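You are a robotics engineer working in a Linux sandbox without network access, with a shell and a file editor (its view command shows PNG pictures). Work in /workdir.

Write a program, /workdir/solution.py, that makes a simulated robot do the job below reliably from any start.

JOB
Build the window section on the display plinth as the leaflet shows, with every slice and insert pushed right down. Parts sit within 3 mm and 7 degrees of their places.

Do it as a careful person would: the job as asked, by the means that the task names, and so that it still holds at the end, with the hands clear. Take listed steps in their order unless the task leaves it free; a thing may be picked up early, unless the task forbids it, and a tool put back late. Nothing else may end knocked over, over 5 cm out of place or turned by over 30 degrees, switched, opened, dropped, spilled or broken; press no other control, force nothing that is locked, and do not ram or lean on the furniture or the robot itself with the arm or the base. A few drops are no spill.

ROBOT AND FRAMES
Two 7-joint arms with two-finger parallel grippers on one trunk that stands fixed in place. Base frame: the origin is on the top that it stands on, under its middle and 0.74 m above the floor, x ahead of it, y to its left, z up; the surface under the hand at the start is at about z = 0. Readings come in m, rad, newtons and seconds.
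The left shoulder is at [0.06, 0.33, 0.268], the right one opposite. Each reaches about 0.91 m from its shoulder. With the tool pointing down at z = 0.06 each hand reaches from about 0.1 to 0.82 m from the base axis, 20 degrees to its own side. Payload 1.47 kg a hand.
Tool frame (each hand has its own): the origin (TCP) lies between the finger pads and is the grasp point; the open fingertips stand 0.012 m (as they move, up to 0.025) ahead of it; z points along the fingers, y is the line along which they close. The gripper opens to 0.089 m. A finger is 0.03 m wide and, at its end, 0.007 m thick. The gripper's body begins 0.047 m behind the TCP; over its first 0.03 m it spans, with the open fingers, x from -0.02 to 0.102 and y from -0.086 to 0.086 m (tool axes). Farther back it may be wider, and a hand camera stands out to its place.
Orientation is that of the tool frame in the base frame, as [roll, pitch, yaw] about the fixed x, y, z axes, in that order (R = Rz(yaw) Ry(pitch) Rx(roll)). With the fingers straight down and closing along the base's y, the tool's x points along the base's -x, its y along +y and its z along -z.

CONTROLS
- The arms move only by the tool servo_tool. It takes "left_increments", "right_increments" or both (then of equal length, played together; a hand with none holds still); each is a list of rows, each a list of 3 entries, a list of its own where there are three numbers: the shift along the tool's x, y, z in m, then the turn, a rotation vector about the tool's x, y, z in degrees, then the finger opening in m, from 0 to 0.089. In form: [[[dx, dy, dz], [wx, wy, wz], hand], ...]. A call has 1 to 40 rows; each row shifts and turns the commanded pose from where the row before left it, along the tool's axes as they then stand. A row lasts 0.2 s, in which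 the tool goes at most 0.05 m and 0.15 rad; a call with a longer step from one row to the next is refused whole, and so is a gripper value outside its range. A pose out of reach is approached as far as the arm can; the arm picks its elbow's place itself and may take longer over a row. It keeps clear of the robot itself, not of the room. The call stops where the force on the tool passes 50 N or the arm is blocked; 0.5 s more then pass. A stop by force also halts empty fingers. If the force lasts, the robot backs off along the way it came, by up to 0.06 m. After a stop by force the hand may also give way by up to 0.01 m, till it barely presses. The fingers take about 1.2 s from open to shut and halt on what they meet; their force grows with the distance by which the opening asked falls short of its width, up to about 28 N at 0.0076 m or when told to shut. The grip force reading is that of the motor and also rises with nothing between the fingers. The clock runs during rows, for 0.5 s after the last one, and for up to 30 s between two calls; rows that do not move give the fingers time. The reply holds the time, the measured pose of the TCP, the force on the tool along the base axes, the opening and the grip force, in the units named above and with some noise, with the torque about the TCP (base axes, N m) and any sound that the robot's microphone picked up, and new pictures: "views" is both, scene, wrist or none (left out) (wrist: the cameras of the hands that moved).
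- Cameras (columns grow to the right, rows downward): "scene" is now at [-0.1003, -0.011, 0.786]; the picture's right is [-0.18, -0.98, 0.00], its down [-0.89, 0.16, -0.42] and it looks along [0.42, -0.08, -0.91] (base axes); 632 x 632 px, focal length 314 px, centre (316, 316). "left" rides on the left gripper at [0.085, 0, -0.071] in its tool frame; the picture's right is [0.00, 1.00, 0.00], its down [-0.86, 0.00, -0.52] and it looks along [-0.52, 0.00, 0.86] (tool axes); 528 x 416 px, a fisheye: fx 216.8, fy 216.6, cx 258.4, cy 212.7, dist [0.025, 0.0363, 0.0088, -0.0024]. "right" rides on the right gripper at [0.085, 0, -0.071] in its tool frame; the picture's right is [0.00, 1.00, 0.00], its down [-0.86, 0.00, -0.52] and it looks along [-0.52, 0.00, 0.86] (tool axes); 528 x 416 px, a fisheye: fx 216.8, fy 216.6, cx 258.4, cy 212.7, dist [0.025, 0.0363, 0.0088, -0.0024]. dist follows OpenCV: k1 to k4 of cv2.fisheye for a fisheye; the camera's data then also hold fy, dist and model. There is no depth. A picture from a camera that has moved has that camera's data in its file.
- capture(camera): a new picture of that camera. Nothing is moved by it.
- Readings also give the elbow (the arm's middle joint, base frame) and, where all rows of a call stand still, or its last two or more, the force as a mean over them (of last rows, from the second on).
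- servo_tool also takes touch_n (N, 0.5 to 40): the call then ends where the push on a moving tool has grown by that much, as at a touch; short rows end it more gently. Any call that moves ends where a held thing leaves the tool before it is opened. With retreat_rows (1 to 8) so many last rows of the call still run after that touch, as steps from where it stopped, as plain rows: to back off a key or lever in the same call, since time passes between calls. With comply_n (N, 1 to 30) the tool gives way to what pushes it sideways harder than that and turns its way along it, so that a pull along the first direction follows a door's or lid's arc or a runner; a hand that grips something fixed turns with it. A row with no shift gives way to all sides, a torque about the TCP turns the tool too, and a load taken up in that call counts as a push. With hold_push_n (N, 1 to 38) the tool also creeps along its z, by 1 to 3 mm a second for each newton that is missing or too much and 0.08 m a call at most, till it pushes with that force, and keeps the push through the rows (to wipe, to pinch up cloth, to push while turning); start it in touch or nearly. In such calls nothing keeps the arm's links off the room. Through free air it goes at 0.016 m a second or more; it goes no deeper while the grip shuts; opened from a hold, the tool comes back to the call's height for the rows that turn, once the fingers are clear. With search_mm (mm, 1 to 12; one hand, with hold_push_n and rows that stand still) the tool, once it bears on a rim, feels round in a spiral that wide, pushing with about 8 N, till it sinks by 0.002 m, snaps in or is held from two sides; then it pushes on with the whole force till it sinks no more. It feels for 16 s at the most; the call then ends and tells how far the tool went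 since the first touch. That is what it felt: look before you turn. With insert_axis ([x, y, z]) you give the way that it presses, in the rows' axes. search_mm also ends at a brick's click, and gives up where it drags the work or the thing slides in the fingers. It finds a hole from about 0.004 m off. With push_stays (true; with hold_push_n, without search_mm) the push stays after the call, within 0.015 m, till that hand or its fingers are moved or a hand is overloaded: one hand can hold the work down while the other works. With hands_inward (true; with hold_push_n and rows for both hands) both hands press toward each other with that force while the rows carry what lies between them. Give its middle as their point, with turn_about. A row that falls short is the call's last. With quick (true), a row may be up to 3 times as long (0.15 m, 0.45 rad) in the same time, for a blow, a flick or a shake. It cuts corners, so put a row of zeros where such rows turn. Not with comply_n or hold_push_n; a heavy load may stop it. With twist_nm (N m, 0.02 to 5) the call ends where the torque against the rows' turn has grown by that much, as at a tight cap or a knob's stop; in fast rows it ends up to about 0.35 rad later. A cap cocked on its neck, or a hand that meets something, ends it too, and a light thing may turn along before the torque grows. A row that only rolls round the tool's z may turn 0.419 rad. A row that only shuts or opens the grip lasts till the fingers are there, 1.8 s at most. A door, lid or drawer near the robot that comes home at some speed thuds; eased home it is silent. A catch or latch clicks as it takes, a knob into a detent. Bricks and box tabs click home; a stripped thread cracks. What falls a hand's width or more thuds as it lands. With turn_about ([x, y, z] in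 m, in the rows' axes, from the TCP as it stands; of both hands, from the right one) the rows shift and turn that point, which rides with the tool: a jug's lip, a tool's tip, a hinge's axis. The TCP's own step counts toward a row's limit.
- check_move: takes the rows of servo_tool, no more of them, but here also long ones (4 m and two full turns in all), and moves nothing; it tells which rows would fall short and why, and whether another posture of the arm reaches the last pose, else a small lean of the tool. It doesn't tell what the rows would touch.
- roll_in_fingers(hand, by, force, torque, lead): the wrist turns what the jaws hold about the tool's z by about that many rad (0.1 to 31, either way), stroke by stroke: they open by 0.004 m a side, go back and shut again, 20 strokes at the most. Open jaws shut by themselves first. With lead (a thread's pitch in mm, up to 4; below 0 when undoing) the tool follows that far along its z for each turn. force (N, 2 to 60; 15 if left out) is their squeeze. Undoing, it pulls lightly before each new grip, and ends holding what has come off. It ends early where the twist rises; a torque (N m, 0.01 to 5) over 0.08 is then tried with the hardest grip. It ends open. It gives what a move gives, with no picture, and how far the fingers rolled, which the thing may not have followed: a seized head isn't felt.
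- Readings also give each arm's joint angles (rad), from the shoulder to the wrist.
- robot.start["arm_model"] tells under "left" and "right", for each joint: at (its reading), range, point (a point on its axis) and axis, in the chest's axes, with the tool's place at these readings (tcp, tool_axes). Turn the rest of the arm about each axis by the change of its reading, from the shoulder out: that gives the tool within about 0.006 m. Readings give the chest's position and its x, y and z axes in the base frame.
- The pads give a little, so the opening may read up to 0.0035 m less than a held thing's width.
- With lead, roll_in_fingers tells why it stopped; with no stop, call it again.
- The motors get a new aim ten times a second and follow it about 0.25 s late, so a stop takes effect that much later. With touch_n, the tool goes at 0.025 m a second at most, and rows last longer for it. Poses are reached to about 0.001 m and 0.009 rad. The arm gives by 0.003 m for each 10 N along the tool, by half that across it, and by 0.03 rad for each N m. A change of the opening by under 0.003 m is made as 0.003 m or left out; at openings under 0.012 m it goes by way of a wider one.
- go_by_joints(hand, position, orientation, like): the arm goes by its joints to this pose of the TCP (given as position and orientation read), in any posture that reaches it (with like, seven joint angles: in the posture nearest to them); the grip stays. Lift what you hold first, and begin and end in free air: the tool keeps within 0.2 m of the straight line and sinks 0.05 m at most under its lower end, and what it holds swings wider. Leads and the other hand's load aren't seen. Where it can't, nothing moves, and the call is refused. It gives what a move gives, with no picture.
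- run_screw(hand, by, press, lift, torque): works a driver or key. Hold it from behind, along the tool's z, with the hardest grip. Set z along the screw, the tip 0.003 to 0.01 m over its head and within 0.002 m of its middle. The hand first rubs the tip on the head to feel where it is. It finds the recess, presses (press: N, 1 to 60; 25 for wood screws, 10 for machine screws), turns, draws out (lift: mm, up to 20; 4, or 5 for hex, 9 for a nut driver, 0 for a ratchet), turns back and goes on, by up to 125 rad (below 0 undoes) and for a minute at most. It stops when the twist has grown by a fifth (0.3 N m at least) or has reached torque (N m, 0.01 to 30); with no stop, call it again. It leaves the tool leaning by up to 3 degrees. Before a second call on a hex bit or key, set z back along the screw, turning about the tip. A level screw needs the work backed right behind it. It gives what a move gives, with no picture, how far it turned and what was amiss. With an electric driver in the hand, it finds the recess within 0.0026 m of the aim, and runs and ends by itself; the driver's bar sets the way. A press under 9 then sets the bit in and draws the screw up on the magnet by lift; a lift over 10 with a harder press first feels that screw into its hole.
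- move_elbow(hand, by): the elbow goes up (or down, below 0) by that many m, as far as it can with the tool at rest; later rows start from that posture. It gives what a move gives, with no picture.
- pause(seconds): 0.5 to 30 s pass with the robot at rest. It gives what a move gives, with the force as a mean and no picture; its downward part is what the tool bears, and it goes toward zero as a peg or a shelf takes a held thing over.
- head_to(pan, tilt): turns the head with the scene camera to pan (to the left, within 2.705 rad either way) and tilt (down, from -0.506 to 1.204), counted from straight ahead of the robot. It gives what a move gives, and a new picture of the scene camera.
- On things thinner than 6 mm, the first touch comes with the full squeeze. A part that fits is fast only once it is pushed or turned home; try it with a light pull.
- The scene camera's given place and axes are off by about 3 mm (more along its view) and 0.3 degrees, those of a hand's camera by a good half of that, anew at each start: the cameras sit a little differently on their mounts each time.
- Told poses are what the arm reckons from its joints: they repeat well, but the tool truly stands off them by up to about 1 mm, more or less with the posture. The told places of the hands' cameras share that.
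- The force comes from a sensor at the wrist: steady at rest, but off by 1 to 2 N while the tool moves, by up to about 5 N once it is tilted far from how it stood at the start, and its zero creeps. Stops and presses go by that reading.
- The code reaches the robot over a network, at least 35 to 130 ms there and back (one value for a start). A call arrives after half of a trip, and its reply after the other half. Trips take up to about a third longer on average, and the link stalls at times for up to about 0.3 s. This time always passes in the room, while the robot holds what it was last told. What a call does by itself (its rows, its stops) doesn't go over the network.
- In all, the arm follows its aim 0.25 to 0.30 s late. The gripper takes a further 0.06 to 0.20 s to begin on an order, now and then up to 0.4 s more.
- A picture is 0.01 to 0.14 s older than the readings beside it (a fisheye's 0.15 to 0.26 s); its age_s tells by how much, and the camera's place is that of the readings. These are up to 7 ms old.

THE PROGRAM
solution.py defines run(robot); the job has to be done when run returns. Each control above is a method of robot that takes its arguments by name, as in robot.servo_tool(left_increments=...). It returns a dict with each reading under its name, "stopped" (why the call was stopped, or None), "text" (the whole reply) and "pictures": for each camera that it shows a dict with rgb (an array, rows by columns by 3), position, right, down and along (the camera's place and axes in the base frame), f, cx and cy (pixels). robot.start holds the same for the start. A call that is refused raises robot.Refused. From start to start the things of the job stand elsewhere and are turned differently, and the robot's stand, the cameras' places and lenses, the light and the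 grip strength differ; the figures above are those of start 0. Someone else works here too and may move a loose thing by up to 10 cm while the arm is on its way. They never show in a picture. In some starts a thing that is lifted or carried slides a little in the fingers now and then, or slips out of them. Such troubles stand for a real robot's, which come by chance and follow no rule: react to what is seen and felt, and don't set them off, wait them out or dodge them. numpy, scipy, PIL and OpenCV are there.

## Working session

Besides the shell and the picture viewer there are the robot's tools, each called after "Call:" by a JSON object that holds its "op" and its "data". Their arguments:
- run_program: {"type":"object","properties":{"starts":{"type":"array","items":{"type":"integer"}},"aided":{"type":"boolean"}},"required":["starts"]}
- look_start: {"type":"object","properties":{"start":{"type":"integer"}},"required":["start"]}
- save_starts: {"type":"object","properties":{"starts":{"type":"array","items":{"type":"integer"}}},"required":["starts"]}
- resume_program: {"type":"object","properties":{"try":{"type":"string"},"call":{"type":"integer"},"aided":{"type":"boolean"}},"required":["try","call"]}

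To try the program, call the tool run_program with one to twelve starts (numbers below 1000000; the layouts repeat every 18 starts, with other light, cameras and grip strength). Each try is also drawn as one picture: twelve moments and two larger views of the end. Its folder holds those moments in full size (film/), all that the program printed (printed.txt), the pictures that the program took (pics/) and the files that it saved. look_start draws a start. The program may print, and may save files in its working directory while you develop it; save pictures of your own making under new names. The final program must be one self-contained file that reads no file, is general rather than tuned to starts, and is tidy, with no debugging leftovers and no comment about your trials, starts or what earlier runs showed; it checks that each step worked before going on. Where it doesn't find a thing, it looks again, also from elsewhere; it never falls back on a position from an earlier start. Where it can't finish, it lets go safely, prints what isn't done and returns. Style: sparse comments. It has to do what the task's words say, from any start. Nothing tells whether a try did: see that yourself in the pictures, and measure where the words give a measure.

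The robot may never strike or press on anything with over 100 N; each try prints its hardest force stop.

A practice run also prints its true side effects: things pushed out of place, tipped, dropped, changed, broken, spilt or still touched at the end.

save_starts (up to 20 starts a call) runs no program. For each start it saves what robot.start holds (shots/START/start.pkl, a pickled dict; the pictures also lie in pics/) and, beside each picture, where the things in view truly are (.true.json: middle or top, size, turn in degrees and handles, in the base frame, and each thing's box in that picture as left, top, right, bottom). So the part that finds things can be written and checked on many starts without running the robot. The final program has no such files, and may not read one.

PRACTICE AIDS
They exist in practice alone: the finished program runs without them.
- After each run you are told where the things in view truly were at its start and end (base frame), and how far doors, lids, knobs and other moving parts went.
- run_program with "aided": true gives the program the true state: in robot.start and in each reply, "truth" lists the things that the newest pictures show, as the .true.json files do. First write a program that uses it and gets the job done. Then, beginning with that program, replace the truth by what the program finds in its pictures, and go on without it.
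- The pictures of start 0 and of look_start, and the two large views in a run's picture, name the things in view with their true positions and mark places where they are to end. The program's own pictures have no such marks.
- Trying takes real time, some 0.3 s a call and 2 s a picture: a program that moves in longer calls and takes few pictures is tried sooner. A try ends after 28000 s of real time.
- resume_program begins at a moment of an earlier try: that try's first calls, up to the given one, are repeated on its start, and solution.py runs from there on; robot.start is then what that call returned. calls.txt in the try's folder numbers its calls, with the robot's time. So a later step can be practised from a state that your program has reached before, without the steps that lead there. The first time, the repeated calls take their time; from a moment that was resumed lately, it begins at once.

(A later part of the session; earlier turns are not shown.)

Call:
{"op": "run_program", "data": {"starts": [0,1,3,4,6,12], "aided": true}}

```text
start 0: the program ran to its end; ended at 559 s after 346 calls; force stops 0; side effects: none; picture: runs/031_start0/film.png
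truly, at the start (base frame, m): cill slice middle [0.3, 0.052, 0.02], turned -63.0 degrees; frame slice middle [0.193, -0.376, 0.025], turned 104.0 degrees; sash slice middle [0.066, 0.163, 0.03], turned -20.0 degrees; bead slice middle [0.306, -0.45, 0.045], turned -81.0 degrees; glazing slice middle [0.381, -0.364, 0.038], turned -142.0 degrees; square steel insert middle [0.401, -0.465, 0.037], turned 31.0 degrees; wide steel insert middle [0.353, 0.256, 0.042], turned -18.0 degrees; yellow foam insert middle [0.416, -0.071, 0.04], turned 3.0 degrees; green foam insert middle [0.418, -0.113, 0.045], turned 3.0 degrees; blue glazing bridge middle [0.421, -0.153, 0.052], turned -87.0 degrees; display plinth middle [0.26, -0.15, 0.016], turned -90.0 degrees; insert holder middle [0.418, -0.113, 0.011], turned -87.0 degrees; leaflet middle [0.584, -0.181, 0.133], turned -94.0 degrees
truly, at the end (base frame, m): cill slice middle [0.3, 0.052, 0.02], turned -63.0 degrees; frame slice middle [0.193, -0.376, 0.025], turned 104.0 degrees; sash slice middle [0.066, 0.163, 0.03], turned -20.0 degrees; bead slice middle [0.384, -0.434, 0.011], turned -79.0 degrees; glazing slice middle [0.369, -0.348, 0.014], turned -142.0 degrees; square steel insert middle [0.406, -0.48, 0.015], turned -154.0 degrees; wide steel insert middle [0.337, 0.236, 0.016], turned -15.0 degrees; yellow foam insert middle [0.411, -0.071, 0.046], turned 3.0 degrees; green foam insert middle [0.345, -0.078, 0.026], turned 67.0 degrees; blue glazing bridge middle [0.433, -0.212, 0.014], turned 93.0 degrees; insert holder middle [0.418, -0.113, 0.011], turned -87.0 degrees; display plinth middle [0.26, -0.15, 0.016], turned -90.0 degrees
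 | built 0 real 542

start 1: the program ran to its end; ended at 467 s after 301 calls; force stops 0; side effects: none; picture: runs/031_start1/film.png
truly, at the start (base frame, m): cill slice middle [0.313, 0.069, 0.02], turned -54.0 degrees; frame slice middle [0.231, -0.336, 0.025], turned 17.0 degrees; sash slice middle [0.344, 0.197, 0.03], turned -162.0 degrees; bead slice middle [0.353, -0.409, 0.045], turned -66.0 degrees; glazing slice middle [0.436, -0.366, 0.038], turned 157.0 degrees; square steel insert middle [0.295, -0.538, 0.037], turned 152.0 degrees; wide steel insert middle [0.378, 0.35, 0.042], turned 65.0 degrees; yellow foam insert middle [0.516, -0.043, 0.04], turned 5.0 degrees; green foam insert middle [0.52, -0.085, 0.045], turned 5.0 degrees; blue glazing bridge middle [0.523, -0.125, 0.052], turned -85.0 degrees; display plinth middle [0.36, -0.15, 0.016], turned -90.0 degrees; insert holder middle [0.52, -0.085, 0.011], turned -85.0 degrees; leaflet middle [0.693, -0.207, 0.133], turned -93.0 degrees
truly, at the end (base frame, m): cill slice middle [0.313, 0.069, 0.02], turned -54.0 degrees; frame slice middle [0.231, -0.336, 0.025], turned 17.0 degrees; sash slice middle [0.344, 0.197, 0.03], turned -162.0 degrees; bead slice middle [0.331, -0.404, 0.045], turned -66.0 degrees; glazing slice middle [0.423, -0.393, 0.038], turned 157.0 degrees; square steel insert middle [0.33, -0.533, 0.037], turned 152.0 degrees; wide steel insert middle [0.388, 0.314, 0.042], turned 69.0 degrees; yellow foam insert middle [0.516, -0.041, 0.04], turned 5.0 degrees; green foam insert middle [0.507, -0.069, 0.055], turned 5.0 degrees; blue glazing bridge middle [0.518, -0.184, 0.014], turned 95.0 degrees
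yellow foam no arm can take it | built 0 real 480

start 3: the program ran to its end; ended at 538 s after 329 calls; force stops 0; side effects: none; picture: runs/031_start3/film.png
truly, at the start (base frame, m): cill slice middle [0.297, 0.078, 0.02], turned -57.0 degrees; frame slice middle [0.285, -0.384, 0.025], turned 80.0 degrees; sash slice middle [0.388, 0.241, 0.03], turned -56.0 degrees; bead slice middle [0.358, -0.453, 0.045], turned -91.0 degrees; glazing slice middle [0.555, -0.292, 0.038], turned -90.0 degrees; square steel insert middle [0.433, -0.504, 0.037], turned -10.0 degrees; wide steel insert middle [0.339, 0.328, 0.042], turned -179.0 degrees; yellow foam insert middle [0.534, -0.091, 0.04], turned -4.0 degrees; green foam insert middle [0.531, -0.133, 0.045], turned -4.0 degrees; blue glazing bridge middle [0.528, -0.172, 0.052], turned -94.0 degrees; display plinth middle [0.36, -0.15, 0.016], turned -90.0 degrees; insert holder middle [0.531, -0.133, 0.011], turned -94.0 degrees; leaflet middle [0.698, -0.039, 0.133], turned -94.0 degrees
truly, at the end (base frame, m): cill slice middle [0.297, 0.078, 0.02], turned -57.0 degrees; frame slice middle [0.285, -0.384, 0.025], turned 80.0 degrees; sash slice middle [0.388, 0.241, 0.03], turned -56.0 degrees; bead slice middle [0.372, -0.491, 0.01], turned -1.0 degrees; glazing slice middle [0.572, -0.294, 0.014], turned -91.0 degrees; square steel insert middle [0.426, -0.521, 0.015], turned -9.0 degrees; wide steel insert middle [0.364, 0.312, 0.02], turned 3.0 degrees; yellow foam insert middle [0.54, -0.111, 0.04], turned 3.0 degrees; green foam insert middle [0.564, -0.123, 0.028], turned -90.0 degrees; blue glazing bridge middle [0.5, -0.228, 0.015], turned 85.0 degrees
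 | built 0 real 535

start 4: the program ran to its end; ended at 503 s after 301 calls; force stops 0; side effects: none; picture: runs/031_start4/film.png
truly, at the start (base frame, m): cill slice middle [0.366, 0.111, 0.02], turned -97.0 degrees; frame slice middle [0.225, -0.304, 0.025], turned 6.0 degrees; sash slice middle [0.127, 0.205, 0.03], turned -88.0 degrees; bead slice middle [0.385, -0.446, 0.045], turned -122.0 degrees; glazing slice middle [0.407, -0.327, 0.038], turned 6.0 degrees; square steel insert middle [0.266, -0.401, 0.037], turned 31.0 degrees; wide steel insert middle [0.438, 0.26, 0.042], turned -11.0 degrees; yellow foam insert middle [0.465, -0.028, 0.04], turned 0.0 degrees; green foam insert middle [0.465, -0.07, 0.045], turned 0.0 degrees; blue glazing bridge middle [0.465, -0.11, 0.052], turned -90.0 degrees; display plinth middle [0.31, -0.1, 0.016], turned -90.0 degrees; insert holder middle [0.465, -0.07, 0.011], turned -90.0 degrees; leaflet middle [0.631, -0.091, 0.133], turned -84.0 degrees
truly, at the end (base frame, m): cill slice middle [0.366, 0.111, 0.02], turned -97.0 degrees; frame slice middle [0.225, -0.304, 0.025], turned 6.0 degrees; sash slice middle [0.127, 0.205, 0.03], turned -88.0 degrees; bead slice middle [0.379, -0.417, 0.045], turned -120.0 degrees; glazing slice middle [0.408, -0.335, 0.014], turned 5.0 degrees; square steel insert middle [0.294, -0.458, 0.015], turned -13.0 degrees; wide steel insert middle [0.426, 0.241, 0.016], turned -7.0 degrees; yellow foam insert middle [0.465, -0.025, 0.04], turned 0.0 degrees; green foam insert middle [0.465, -0.05, 0.055], turned -3.0 degrees; blue glazing bridge middle [0.517, -0.089, 0.003], turned 92.0 degrees; insert holder middle [0.465, -0.07, 0.011],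 turned -90.0 degrees; display plinth middle [0.31, -0.1, 0.016], turned -90.0 degrees; leaflet middle [0.631, -0.091, 0.133], turned -84.0 degrees
yellow foam no arm can take it | built 0 real 514

start 6: the program ran to its end; ended at 494 s after 300 calls; force stops 0; side effects: none; picture: runs/031_start6/film.png
truly, at the start (base frame, m): cill slice middle [0.386, 0.189, 0.02], turned -101.0 degrees; frame slice middle [0.249, -0.248, 0.025], turned 109.0 degrees; sash slice middle [0.175, 0.133, 0.03], turned 144.0 degrees; bead slice middle [0.446, -0.331, 0.045], turned -78.0 degrees; glazing slice middle [0.319, -0.339, 0.038], turned 161.0 degrees; square steel insert middle [0.44, -0.416, 0.037], turned 120.0 degrees; wide steel insert middle [0.36, 0.373, 0.042], turned -47.0 degrees; yellow foam insert middle [0.546, -0.044, 0.04], turned -3.0 degrees; green foam insert middle [0.544, -0.086, 0.045], turned -3.0 degrees; blue glazing bridge middle [0.542, -0.126, 0.052], turned -93.0 degrees; insert holder middle [0.544, -0.086, 0.011], turned -93.0 degrees; display plinth middle [0.36, -0.05, 0.016], turned -90.0 degrees; leaflet middle [0.709, 0.076, 0.133], turned -89.0 degrees
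truly, at the end (base frame, m): cill slice middle [0.386, 0.189, 0.02], turned -101.0 degrees; frame slice middle [0.249, -0.248, 0.025], turned 109.0 degrees; sash slice middle [0.175, 0.133, 0.03], turned 144.0 degrees; bead slice middle [0.423, -0.341, 0.045], turned -74.0 degrees; glazing slice middle [0.325, -0.32, 0.014], turned 160.0 degrees; square steel insert middle [0.434, -0.423, 0.015], turned 120.0 degrees; wide steel insert middle [0.34, 0.355, 0.016], turned -48.0 degrees; yellow foam insert middle [0.526, 0.007, 0.018], turned -14.0 degrees; green foam insert middle [0.545, -0.083, 0.045], turned -3.0 degrees; blue glazing bridge middle [0.525, -0.179, 0.015], turned -93.0 degrees; display plinth middle [0.36, -0.05, 0.016], turned -90.0 degrees
green foam no arm can take it | built 0 real 482

start 12: the program ran to its end; ended at 491 s after 306 calls; force stops 0; side effects: none; picture: runs/031_start12/film.png
truly, at the start (base frame, m): cill slice middle [0.216, 0.218, 0.02], turned -137.0 degrees; frame slice middle [0.212, -0.324, 0.025], turned 98.0 degrees; sash slice middle [0.197, 0.378, 0.03], turned 1.0 degrees; bead slice middle [0.308, -0.42, 0.045], turned -103.0 degrees; glazing slice middle [0.389, -0.314, 0.038], turned -2.0 degrees; square steel insert middle [0.379, -0.5, 0.037], turned -51.0 degrees; wide steel insert middle [0.432, 0.44, 0.042], turned 178.0 degrees; yellow foam insert middle [0.421, 0.109, 0.04], turned 5.0 degrees; green foam insert middle [0.425, 0.067, 0.045], turned 5.0 degrees; blue glazing bridge middle [0.428, 0.027, 0.052], turned -85.0 degrees; leaflet middle [0.594, 0.046, 0.133], turned -87.0 degrees; insert holder middle [0.425, 0.067, 0.011], turned -85.0 degrees; display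 plinth middle [0.26, -0.05, 0.016], turned -90.0 degrees
truly, at the end (base frame, m): cill slice middle [0.216, 0.218, 0.02], turned -137.0 degrees; frame slice middle [0.212, -0.324, 0.025], turned 98.0 degrees; sash slice middle [0.197, 0.378, 0.03], turned 1.0 degrees; bead slice middle [0.312, -0.396, 0.01], turned -11.0 degrees; glazing slice middle [0.389, -0.3, 0.014], turned -1.0 degrees; square steel insert middle [0.393, -0.527, 0.037], turned -49.0 degrees; wide steel insert middle [0.459, 0.46, 0.042], turned -178.0 degrees; yellow foam insert middle [0.421, 0.111, 0.04], turned 5.0 degrees; green foam insert middle [0.46, 0.089, 0.027], turned -69.0 degrees; blue glazing bridge middle [0.432, -0.03, 0.015], turned -85.0 degrees
yellow foam it is not where it was | built 0 real 480
```

```bash
cd /workdir/dev; ls; wc -l core.py parts.py vision.py arm.py plan.py job.py harness.py 2>/dev/null; cat mk.sh; cat job.py
```

```text
T.py
arm.py
base.py
bundle.py
core.py
ex1.py
ex2.py
ex3.py
ex4.py
ex5.py
ex6.py
ex7.py
ex8.py
ex9.py
harness.py
job.py
job0.py
job1.py
mk.sh
mk1.sh
mkhand.py
old1
parts.py
plan.py
show.py
t1.py
t10.py
t11.py
t12.py
t13.py
t14.py
t15.py
t16.py
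t17.py
t18.py
t19.py
t2.py
t20.py
t3.py
t4.py
t5.py
t6.py
t7.py
t8.py
t9.py
tmp.py
vision.py
vt.py
  322 core.py
   96 parts.py
  179 vision.py
  197 arm.py
  111 plan.py
  472 job.py
  153 harness.py
 1530 total
cd /workdir/dev
if [ "$1" = final ]; then cat core.py parts.py vision.py arm.py plan.py job.py > ../solution.py
else cat core.py parts.py vision.py arm.py plan.py job.py harness.py | sed "s/^#OPTS/OPT.update($1)/" > ../solution.py; fi
python3 -c "exec(open('../solution.py').read())"


# ---------------------------------------------------------------- the job

# Waypoints (mm along the plinth's axes, from the part's place) that keep a part off its neighbours on the way down.
ENTRY = {'frame': [(3, 0, 14), (0, 0, 14)], 'sash': [(0, -3, 14), (0, 0, 14)], 'bead': [(2.5, -2.5, 14), (0, 0, 14)],
         'glazing': [(-1.5, -2.5, 15), (-1.5, 0, 15), (-1.5, 0, 5), (0.3, 0, 5)]}
SURVEYS = [[(0.26, 0.50, 135, 0), (0.48, 0.44, 90, -15), (0.45, 0.18, 90, -15), (0.22, 0.13, 180, -10)],
           [(0.20, 0.52, 180, -15), (0.40, 0.55, 180, 0), (0.40, 0.32, 135, -15), (0.32, 0.08, 90, 0)]]
SEARCH_ORDER = ['holder', 'sash', 'frame', 'cill', 'glazing', 'bead', 'square steel', 'wide steel']
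WHOLE_BENCH = np.array([[0.0, -0.68], [0.72, 0.58]])
LEVEL = [4 * MM, 4 * MM, 0.1 * MM, 0.01 * DEG, 0.01 * DEG, 8 * DEG]
LOOSE = [3 * MM, 3 * MM, 3 * MM, 2 * DEG, 2 * DEG, 4 * DEG]
SNUG = [0.7 * MM, 0.7 * MM, 0.5 * MM, 0.5 * DEG, 0.5 * DEG, 1 * DEG]
IN_SLOT = [3 * MM, 3 * MM, 0.1 * MM, 2 * DEG, 2 * DEG, 3 * DEG]
CLOSE = (8, 5, 3, 2, 1.5)
SURE = 0.45

Plan = collections.namedtuple('Plan', 'cost arm grasp pick put end short final')


class Mishap(Exception):
    """A step went wrong in a way that a new attempt may mend."""


def is_insert(name):
    return SEATS[name][0] != 'plinth'


class Job:
    def __init__(self, robot):
        self.robot, self.state = robot, dict(robot.start)
        self.arms = [Arm(robot, side, self.state) for side in ('right', 'left')]
        self.arm, self.held = self.arms[0], None
        self.where, self.last_seen, self.built = {}, {}, []

    # ---- the bench as it is known

    def things(self, but=(), near=None):
        things = [(T, SHAPES[name].boxes) for name, T in self.where.items() if name not in but]
        things.append((self.where['plinth'], SLAB))
        return [thing for thing in things if near is None or np.linalg.norm(thing[0][:3, 3] - near[:3, 3]) < 0.25]

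    def room(self, but=()):
        return solids(self.things(but) + [BENCH])

    def routes(self, start, goal, name=None, held=None):
        tops = [heights(T, SHAPES[part].boxes)[1] for part, T in self.where.items() if part in SEATS and part != name]
        load = [(held, SHAPES[name].boxes)] if name else []
        return routes(start, goal, self.room([name]), max(0.128, max(tops, default=0) + 0.014), load)

    def seats(self, name):
        host, x, y = SEATS[name]
        T, turns = self.where[host], SHAPES[name].turns
        at = apply(T, (x * MM, y * MM, 0))
        return [flat(at[0], at[1], yaw_of(T) + 2 * math.pi * k / turns, DECK) for k in range(turns)]

    def nearest_seat(self, name, T):
        return min(self.seats(name), key=lambda seat: np.linalg.norm(seat - T))

    def error(self, name, T):
        """How far the part at T is off its place: sideways, upward and in angle."""
        seat, shape = self.nearest_seat(name, T), SHAPES[name]
        off = shape.middle(T) - shape.middle(seat)
        return np.hypot(*off[:2]), off[2], np.linalg.norm(rotvec(seat[:3, :3].T @ T[:3, :3]))

    def seated(self, name, T):
        sideways, up, angle = self.error(name, T)
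        return sideways < (2.3 if name == 'bridge' else 3) * MM and up < 2 * MM and angle < 5.5 * DEG

    def started(self, name, T):
        sideways, up, angle = self.error(name, T)
        return is_insert(name) and sideways < 5 * MM and up < SHAPES[SEATS[name][0]].height and angle < 8 * DEG

    def forget(self, name):
        self.last_seen[name] = SHAPES[name].middle(self.where.pop(name))

    # ---- moving about

    def go(self, T, name=None):
        arm = self.arm
        for stops in self.routes((arm.aim, arm.turn), posture(arm, T)[0], name, self.held):
            if arm.reaches(stops):
                return arm.follow(stops, 0.8 if name else 1.0)
        return False

    def park(self):
        arm, T = self.arm, tool_at((0.30, self.arm.sign * 0.52, 0.30), self.arm.sign * math.pi / 2)
        if np.linalg.norm(arm.aim - T) > 0.1 and not self.go(T):
            arm.home()

    def use(self, arm):
        """Park the other arm, and take this arm's own reckoning of the plinth."""
        if arm is not self.arm:
            self.park()
        self.arm = arm
        if arm.plinth is not None:
            change = arm.plinth @ inv(self.where['plinth'])
            for name in ['plinth', *self.built]:
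                self.where[name] = change @ self.where[name]

    # ---- looking

    def survey(self, stations):
        views, sign = [], self.arm.sign
        self.arm.opening = WIDEST
        for x, y, yaw, lean in stations:
            if any(self.go(tool_at((x, sign * y, z), sign * yaw * DEG, lean * DEG)) for z in (0.24, 0.33)):
                views.append(self.arm.look())
        return views

    def circle(self, p, z, headings, back=0.03):
        """Pictures of the point p from those of the headings that can be reached."""
        poses = [tool_at(np.r_[p[:2], z] - rot(EZ * yaw) @ EX * back, yaw) for yaw in headings]
        poses.sort(key=lambda T: posture(self.arm, T)[0][1])
        ends = [abs(posture(self.arm, T)[0][1] - self.arm.turn) for T in (poses[0], poses[-1])]
        return [self.arm.look() for T in poses[::1 if ends[0] < ends[1] else -1] if self.go(T)]

    def side_view(self, name, T):
        """One more picture of the part at T, from a quarter turn away."""
        arm, shape = self.arm, SHAPES[name]
        p = np.r_[shape.middle(T)[:2], max(0.15, heights(T, shape.boxes)[1] + 0.04)]
        poses = [tool_at(p, arm.turn + k * 70 * DEG) for k in (-1, 1)]
        poses.sort(key=lambda T: posture(arm, T)[1] + abs(posture(arm, T)[0][1] - arm.turn))
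        return [arm.look()] if any(map(self.go, poses)) else []

    def match(self, name, views, guesses, sigma, reaches=CLOSE):
        """The best of the poses that the guesses lead to, and the share of its edges that the pictures show."""
        best = (guesses[0], 0.0)
        for guess in guesses:
            P = apply(guess, SHAPES[name].points[::20])
            near = sorted(views, key=lambda v: -v.sees(P) / np.linalg.norm(v.T[:3, 3] - P.mean(0)))[:5]
            T, share, count = fit(near, SHAPES[name], guess, sigma, reaches, blockers=self.things([name], guess))
            best = max(best, (T, share * min(1, count / 50)), key=lambda found: found[1])
        return best

    def locate(self, name, views, area, rests):
        found, others = (None, 0.0, 0.0), self.things([name, 'holder'] if name in SLOTS else [name]) + POSTS
        for rest in rests:
            for score, guess in candidates(views, SHAPES[name], rest, *area, others, count=6):
                T, share = self.match(name, views, [guess], LEVEL, (5, 3, 2, 1.5))
                found = max(found, (T, share, share + score / 2), key=lambda f: f[2])
        return found[:2]

    def take_stock(self, views, names, area):
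        for name in names:
            T, share = self.locate(name, views, area, [np.eye(4)])
            if share > 0.38:
                self.where[name] = T
        for name, slot in SLOTS.items():
            if 'holder' in self.where and name not in self.where:
                guesses = [self.where['holder'] @ flat(0, 0, turn) @ slot for turn in (0, math.pi)]
                T, share = self.match(name, views, guesses, IN_SLOT)
                if share > 0.38:
                    self.where[name] = T

    def prepare(self):
        for arm in self.arms:
            arm.home()
        self.state.update(self.robot.head_to(pan=0.0, tilt=1.1))
        scene, plinth = View(self.state['pictures']['scene'], Camera()), SHAPES['plinth']
        self.where['leaflet'] = leaflet_in(scene)
        self.where['plinth'] = candidates([scene], plinth, np.eye(4), (0.05, -0.35), (0.55, 0.35), cell=3 * MM)[0][1]
        views = []
        for arm in self.arms:
            self.use(arm)
            wide = self.survey(SURVEYS[0])
            p = apply(self.where['plinth'], (0, -0.03, 0))
            close = self.circle(p, 0.15, np.array([0, 0.5, 1]) * math.pi * arm.sign, 0.0)
            close += self.circle(p, 0.06, np.array([0, 0.5]) * math.pi * arm.sign, -0.02)
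            middle = self.where['plinth'][:2, 3]
            rough = candidates(close, plinth, np.eye(4), middle - 0.03, middle + 0.03)[0][1]
            arm.plinth = calibrate(close + wide, calibrate(close, rough))
            if fit(close, plinth, arm.plinth, LEVEL, (1.5,))[1] < SURE:
                raise Mishap('the plinth is not to be seen')
            self.use(arm)
            views += close + wide
        self.where['leaflet'] = self.match('leaflet', views, [self.where['leaflet']], LEVEL, (12, 8, 5, 3))[0]
        self.take_stock(views, SEARCH_ORDER, WHOLE_BENCH)
        if any(name not in self.where for name in SEATS):
            for arm in self.arms[::-1]:
                self.use(arm)
                views += self.survey(SURVEYS[1])
            self.take_stock(views, [name for name in SEARCH_ORDER if name not in self.where], WHOLE_BENCH)

    def find(self, name):
        """Search round the place where the part was last seen, or else the whole bench."""
        p = self.last_seen.pop(name, None)
        self.arm.opening = WIDEST
        if p is None:
            views, area = [], WHOLE_BENCH
            for arm in sorted(self.arms, key=lambda arm: arm is not self.arm):
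                self.use(arm)
                views += self.survey(SURVEYS[0] + SURVEYS[1][::-1])
        else:
            views, area = self.circle(p, 0.17, np.arange(4) * math.pi / 2), p[:2] + [[-0.16], [0.16]]
        self.take_stock(views, [name], area)
        if name not in self.where:
            raise Mishap('it is not to be seen')

    # ---- choosing a way

    def free_spot(self, name, arm):
        """A place on the bench where the part can be set down and taken anew."""
        others, T = solids(self.things([name])), self.where[name]
        spots = [flat(x, arm.sign * y) for x in np.arange(0.26, 0.5, 0.04) for y in np.arange(0.04, 0.5, 0.04)]
        probe = [np.array([[-0.02, -0.02, 0], [0.02, 0.02, 0.2]])]
        return min(spots, key=lambda S: 0.1 * np.linalg.norm(S[:3, 3] - T[:3, 3]) -
                   min(0.09, clearance(solids([(S, probe)]), others)))

    def plans(self, name):
        shape, T, room, found = SHAPES[name], self.where[name], self.room([name]), []
        spots = {arm: self.free_spot(name, arm) for arm in self.arms}
        for (rank, grip), flip, lean in itertools.product(enumerate(GRIPS[name]), (0, 180), range(-60, 31, 15)):
            grasp = Grasp(shape, grip, flip, lean, False)
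            free = grasp.room(T, room)
            if free < 2 * MM or grasp.room(T, POST_SOLIDS) < 0 or not grasp.holds():
                continue
            seats = [(end, grasp.short(end, room), True) for end in self.seats(name)]
            for arm in self.arms:
                pick, effort = posture(arm, T @ grasp.G)
                effort += 0.3 * rank + 40 * max(0, 0.012 - free) + max(0, -arm.sign * T[1, 3])
                if effort > 6:
                    continue
                stands = [spots[arm] @ flat(0, 0, k * math.pi / 2) for k in range(4) if name != 'bridge']
                for end, short, final in seats + [(S, 0.0, False) for S in stands if grasp.room(S, room) > 8 * MM]:
                    if short is not None and (short < 13 * MM or is_insert(name)):
                        put, strain = posture(arm, raised(end @ grasp.G, short))
                        cost = effort + strain + 10 * short + 0.05 * abs(pick[1] - put[1]) + (0 if final else 2)
                        found.append(Plan(cost, arm, grasp, pick, put, end, short, final))
        return sorted(found, key=lambda plan: plan.cost)

    def choose(self, name):
        """The easiest plan that an arm can follow, with its ways to the part and on from there."""
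        ways, checks = {}, 0
        for plan in self.plans(name):
            arm, grasp = plan.arm, plan.grasp
            if checks > 80:
                break
            self.use(arm)
            if (arm, grasp) not in ways:
                ways[arm, grasp] = None
                for stops in itertools.islice(self.routes((arm.aim, arm.turn), plan.pick), 2):
                    checks += 1
                    if arm.reaches(stops):
                        ways[arm, grasp] = stops
                        break
            there = ways[arm, grasp]
            for onward in itertools.islice(self.routes(plan.pick, plan.put, name, inv(grasp.G)), 2) if there else ():
                checks += 1
                if arm.reaches(there + onward):
                    return plan, there, onward
        raise Mishap('no arm can take it')

    # ---- handling

    def take(self, name, plan, there):
        arm, grasp, expected = plan.arm, plan.grasp, self.where[name]
        arm.opening = grasp.wide
        over = (grasp.over(expected), plan.pick[1])
        if not arm.follow(there[:-1] + [over]):
            raise Mishap('the arm was stopped on its way')
        views, sigma = [arm.look()], LEVEL
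        if name in SLOTS:
            views, sigma = views + self.side_view(name, expected), IN_SLOT
            self.go(over[0])
        T, share = self.match(name, views, [expected], sigma)
        if share < SURE:
            self.forget(name)
            raise Mishap('it is not where it was')
        self.where[name] = T
        if grasp.room(T, self.room([name])) < 0.5 * MM:
            raise Mishap('it has shifted')
        if arm.settle(grasp.over(T)) and arm.move(T @ grasp.G, 0.3, touch_n=4):
            arm.grip(grasp.opening)
            if self.holding(grasp):
                slip = inv(arm.T) @ T @ grasp.G
                self.held = pose(slip[:3, 3] * (1, 0, 1), rot(rotvec(slip[:3, :3]) * EY)) @ inv(grasp.G)
                self.forget(name)
                return T
            arm.grip(grasp.wide)
        arm.move(grasp.over(T), 0.3)
        self.forget(name)
        raise Mishap('the fingers missed it')

    def holding(self, grasp):
        return max(grasp.opening + 1.2 * MM, grasp.width - 10 * MM) < self.arm.gap < grasp.width + 4 * MM

    def track(self, name, grasp):
        """Look at the part in the hand and take in how it has slid."""
        arm, shape, view = self.arm, SHAPES[name], self.arm.look()
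        if not self.holding(grasp):
            raise Mishap('it slipped out of the fingers')
        if grasp.width < 0.013:
            self.held = edge_on(view, shape, arm.T, self.held)
        else:
            self.held = in_hand(view, shape, arm.T, self.held, self.things(near=arm.T))
        return view

    def sight(self, name, plan):
        """Where the part has to end, as seen from above that place."""
        view, host = self.track(name, plan.grasp), SEATS[name][0]
        if not plan.final:
            return plan.end
        end, blockers = self.nearest_seat(name, plan.end), self.things([host])[:-1]
        blockers.append((self.arm.T @ self.held, SHAPES[name].boxes))
        doubt = [MM, MM, 0.3 * MM, 1e-4, 1e-4, 0.5 * DEG]
        T, share, count = fit([view], SHAPES[host], self.where[host], doubt, (4, 3, 2, 1.5), blockers=blockers)
        if share > 0.4 and count > 40:
            end = T @ inv(self.where[host]) @ end
            end[2, 3] = DECK
        elif is_insert(name):
            raise Mishap(f'the {host} is not in its place')
        return end

    def hover(self, name, end):
        """The height over end at which the part is clear of everything round that place."""
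        part = solids([(end, SHAPES[name].boxes)])
        tops = [heights(T, [box])[1] for T, boxes in self.things(near=end) for box in boxes
                if clearance(solids([(T, [box])]), part) < 4.5 * MM]
        return max(0.03, *tops, 0.03) + 6 * MM - heights(end, SHAPES[name].boxes)[0]

    def push(self, goal, limit):
        """Creep down to goal or till the force passes the limit; tells how far off its middle the foot then bears."""
        for _, force, torque in self.arm.creep(goal):
            if force[2] > limit:
                foot = (self.arm.T @ self.held - self.arm.T)[:3, 3]
                return np.cross(EZ, torque - np.cross(foot, force)) / force[2]
        return np.zeros(3)

    def lower(self, name, plan, hover):
        """Bring the part down in its place, an insert far enough into its chamber to stand there."""
        arm, bias, axes = self.arm, np.zeros(3), self.where['plinth'][:3, :3]
        insert, mouth = plan.final and is_insert(name), SHAPES[SEATS[name][0]].height
        stop = max(plan.short, mouth - 24 * MM) if insert else plan.short
        path = [np.array([x * MM, y * MM, max(z * MM, stop)]) for x, y, z in ENTRY.get(name, []) if plan.final]
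        path.append(np.r_[path[-1][:2] if path else (0, 0), mouth + 3 * MM if insert else stop or -3 * MM])
        for _ in range(6):
            end = self.sight(name, plan)
            goal = shifted(end @ inv(self.held), bias)
            arm.settle(shifted(goal, axes @ np.r_[path[0][:2], hover]))
            arm.tare()
            all(arm.move(shifted(goal, axes @ p), 0.1, touch_n=8) for p in path)
            lever = self.push(raised(goal, stop), 6 if insert else 12)
            self.track(name, plan.grasp)
            off = (arm.T @ self.held - end)[:3, 3]
            if insert and off[2] < mouth - 1.8 * MM:
                self.push(raised(arm.T, stop - off[2]), 27)
                off = (arm.T @ self.held - end)[:3, 3]
            arm.relax()
            if off[2] < (mouth - 5 * MM if insert else stop + (2 if plan.final else 4) * MM):
                if not stop or insert or np.hypot(*off[:2]) < 2.2 * MM:
                    return
            bias = 0.7 * bias - unit(lever) * 1.5 * MM
            hover = min(hover, off[2] + 6 * MM) if insert else hover
            arm.move(raised(arm.aim, hover - off[2]), 0.2)
        raise Mishap('it does not go in')

    def release(self, name, grasp):
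        arm = self.arm
        self.where[name], self.held = arm.T @ self.held, None
        arm.grip(min(WIDEST, grasp.width + 4 * MM))
        arm.rise(grasp.over(self.where[name])[2, 3] - (self.where[name] @ grasp.G)[2, 3] + 5 * MM)

    def abandon(self, name, grasp, origin):
        """Set the part down where it came from, if it is still in the fingers."""
        arm = self.arm
        self.state.update(self.robot.pause(seconds=1))
        if self.holding(grasp):
            T = origin @ inv(self.held)
            if self.go(raised(T, 0.03), name) and arm.settle(raised(T, 0.03)):
                arm.move(raised(T, -2 * MM), 0.1, touch_n=5)
            else:
                arm.move(raised(arm.aim, -heights(arm.T @ self.held, SHAPES[name].boxes)[0]), 0.1, touch_n=5)
            self.release(name, grasp)
            self.forget(name)
        else:
            self.last_seen[name], self.held = arm.T[:3, 3], None

    def inspect(self, name, guesses, sigma):
        """See how the part stands now that the hand has left it."""
        views = [self.arm.look()]
        T, share = self.match(name, views, guesses, sigma)
        if share < SURE or name in SLOTS or not (self.seated(name, T) or self.started(name, T)):
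            views += self.side_view(name, guesses[0])
            T, share = self.match(name, views, guesses, sigma)
        if share < SURE:
            self.forget(name)
            raise Mishap('it did not stay where it was put')
        self.where[name] = T

    def transfer(self, name):
        plan, there, onward = self.choose(name)
        arm, grasp = plan.arm, plan.grasp
        origin = self.take(name, plan, there)
        try:
            if not arm.move(raised(arm.aim, onward[0][0][2, 3] - arm.aim[2, 3]), 0.4):
                raise Mishap('the lift was cut short')
            self.track(name, grasp)
            if not arm.follow(onward[1:-1], 0.8):
                raise Mishap('the carry was cut short')
            self.track(name, grasp)
            hover = self.hover(name, plan.end)
            if not arm.move(raised(plan.end @ inv(self.held), hover), 0.5):
                raise Mishap('the carry was cut short')
            self.lower(name, plan, hover)
        except Mishap:
            self.abandon(name, grasp, origin)
            raise
        self.release(name, grasp)
        if plan.final and is_insert(name):
            self.inspect(name, [raised(plan.end, self.where[name][2, 3] - DECK)], SNUG)
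        else:
            self.inspect(name, [self.where[name], plan.end] if plan.short else [self.where[name]], LOOSE)

    def press(self, name):
        """Push a started insert right down with the fingertips."""
        arm, T, height, plinth = self.arm, self.where[name], SHAPES[name].height, self.where['plinth']
        top, foam = apply(T, (0, 0, height)), 'foam' in name
        arm.opening = 14 * MM if foam else 22 * MM
        at = np.r_[top[:2], DECK + height + tip_ahead(arm.opening)] - foam * 7.5 * MM * plinth[:3, 1]
        poses = [tool_at(at, yaw_of(plinth) + yaw * DEG) for yaw in ((90, 270) if foam else (45, 135, 225, 315))]
        poses.sort(key=lambda P: posture(arm, P)[1] + 0.1 * abs(posture(arm, P)[0][1] - arm.turn))
        proud = top[2] - DECK - height
        home = next((P for P in poses if self.go(raised(P, proud + 0.025))), None)
        if home is None:
            raise Mishap('no way to press it')
        if arm.move(raised(home, proud + 6 * MM), 0.2, touch_n=4):
            arm.settle(raised(home, proud + 6 * MM))
        arm.tare()
        felt = [0.0]
        for left, force, _ in arm.creep(raised(home, -0.7 * MM if foam else -1.5 * MM)):
            felt.append(force[2])
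            if force[2] > 44 or left < 2.5 * MM and force[2] > np.median(felt[-5:]) + 3:
                break
        proud = max(0.0, arm.T[2, 3] - home[2, 3])
        arm.relax()
        arm.rise(0.04)
        self.where[name] = raised(self.nearest_seat(name, T), proud)
        self.inspect(name, [self.where[name], T], SNUG)
        return proud < 1.2 * MM

    def install(self, name):
        pressed = False
        for _ in range(9):
            try:
                if name not in self.where:
                    self.find(name)
                if self.started(name, self.where[name]):
                    pressed = self.press(name)
                else:
                    self.transfer(name)
                if self.seated(name, self.where[name]) and (pressed or not is_insert(name)):
                    self.where[name] = self.nearest_seat(name, self.where[name])
                    self.built.append(name)
                    return
            except Mishap as mishap:
                print(f'{name}: {mishap}')
        raise Mishap(f'the {name} could not be fitted')


def run(robot):
    job = Job(robot)
    try:
        job.prepare()
        for name in SEATS:
            job.install(name)
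    except Mishap as mishap:
        print(f'Stopped: {mishap}.')
    job.park()
    missing = [name for name in SEATS if name not in job.built]
    print(f'Not done: {", ".join(missing)}.' if missing else 'The window section is built.')
```

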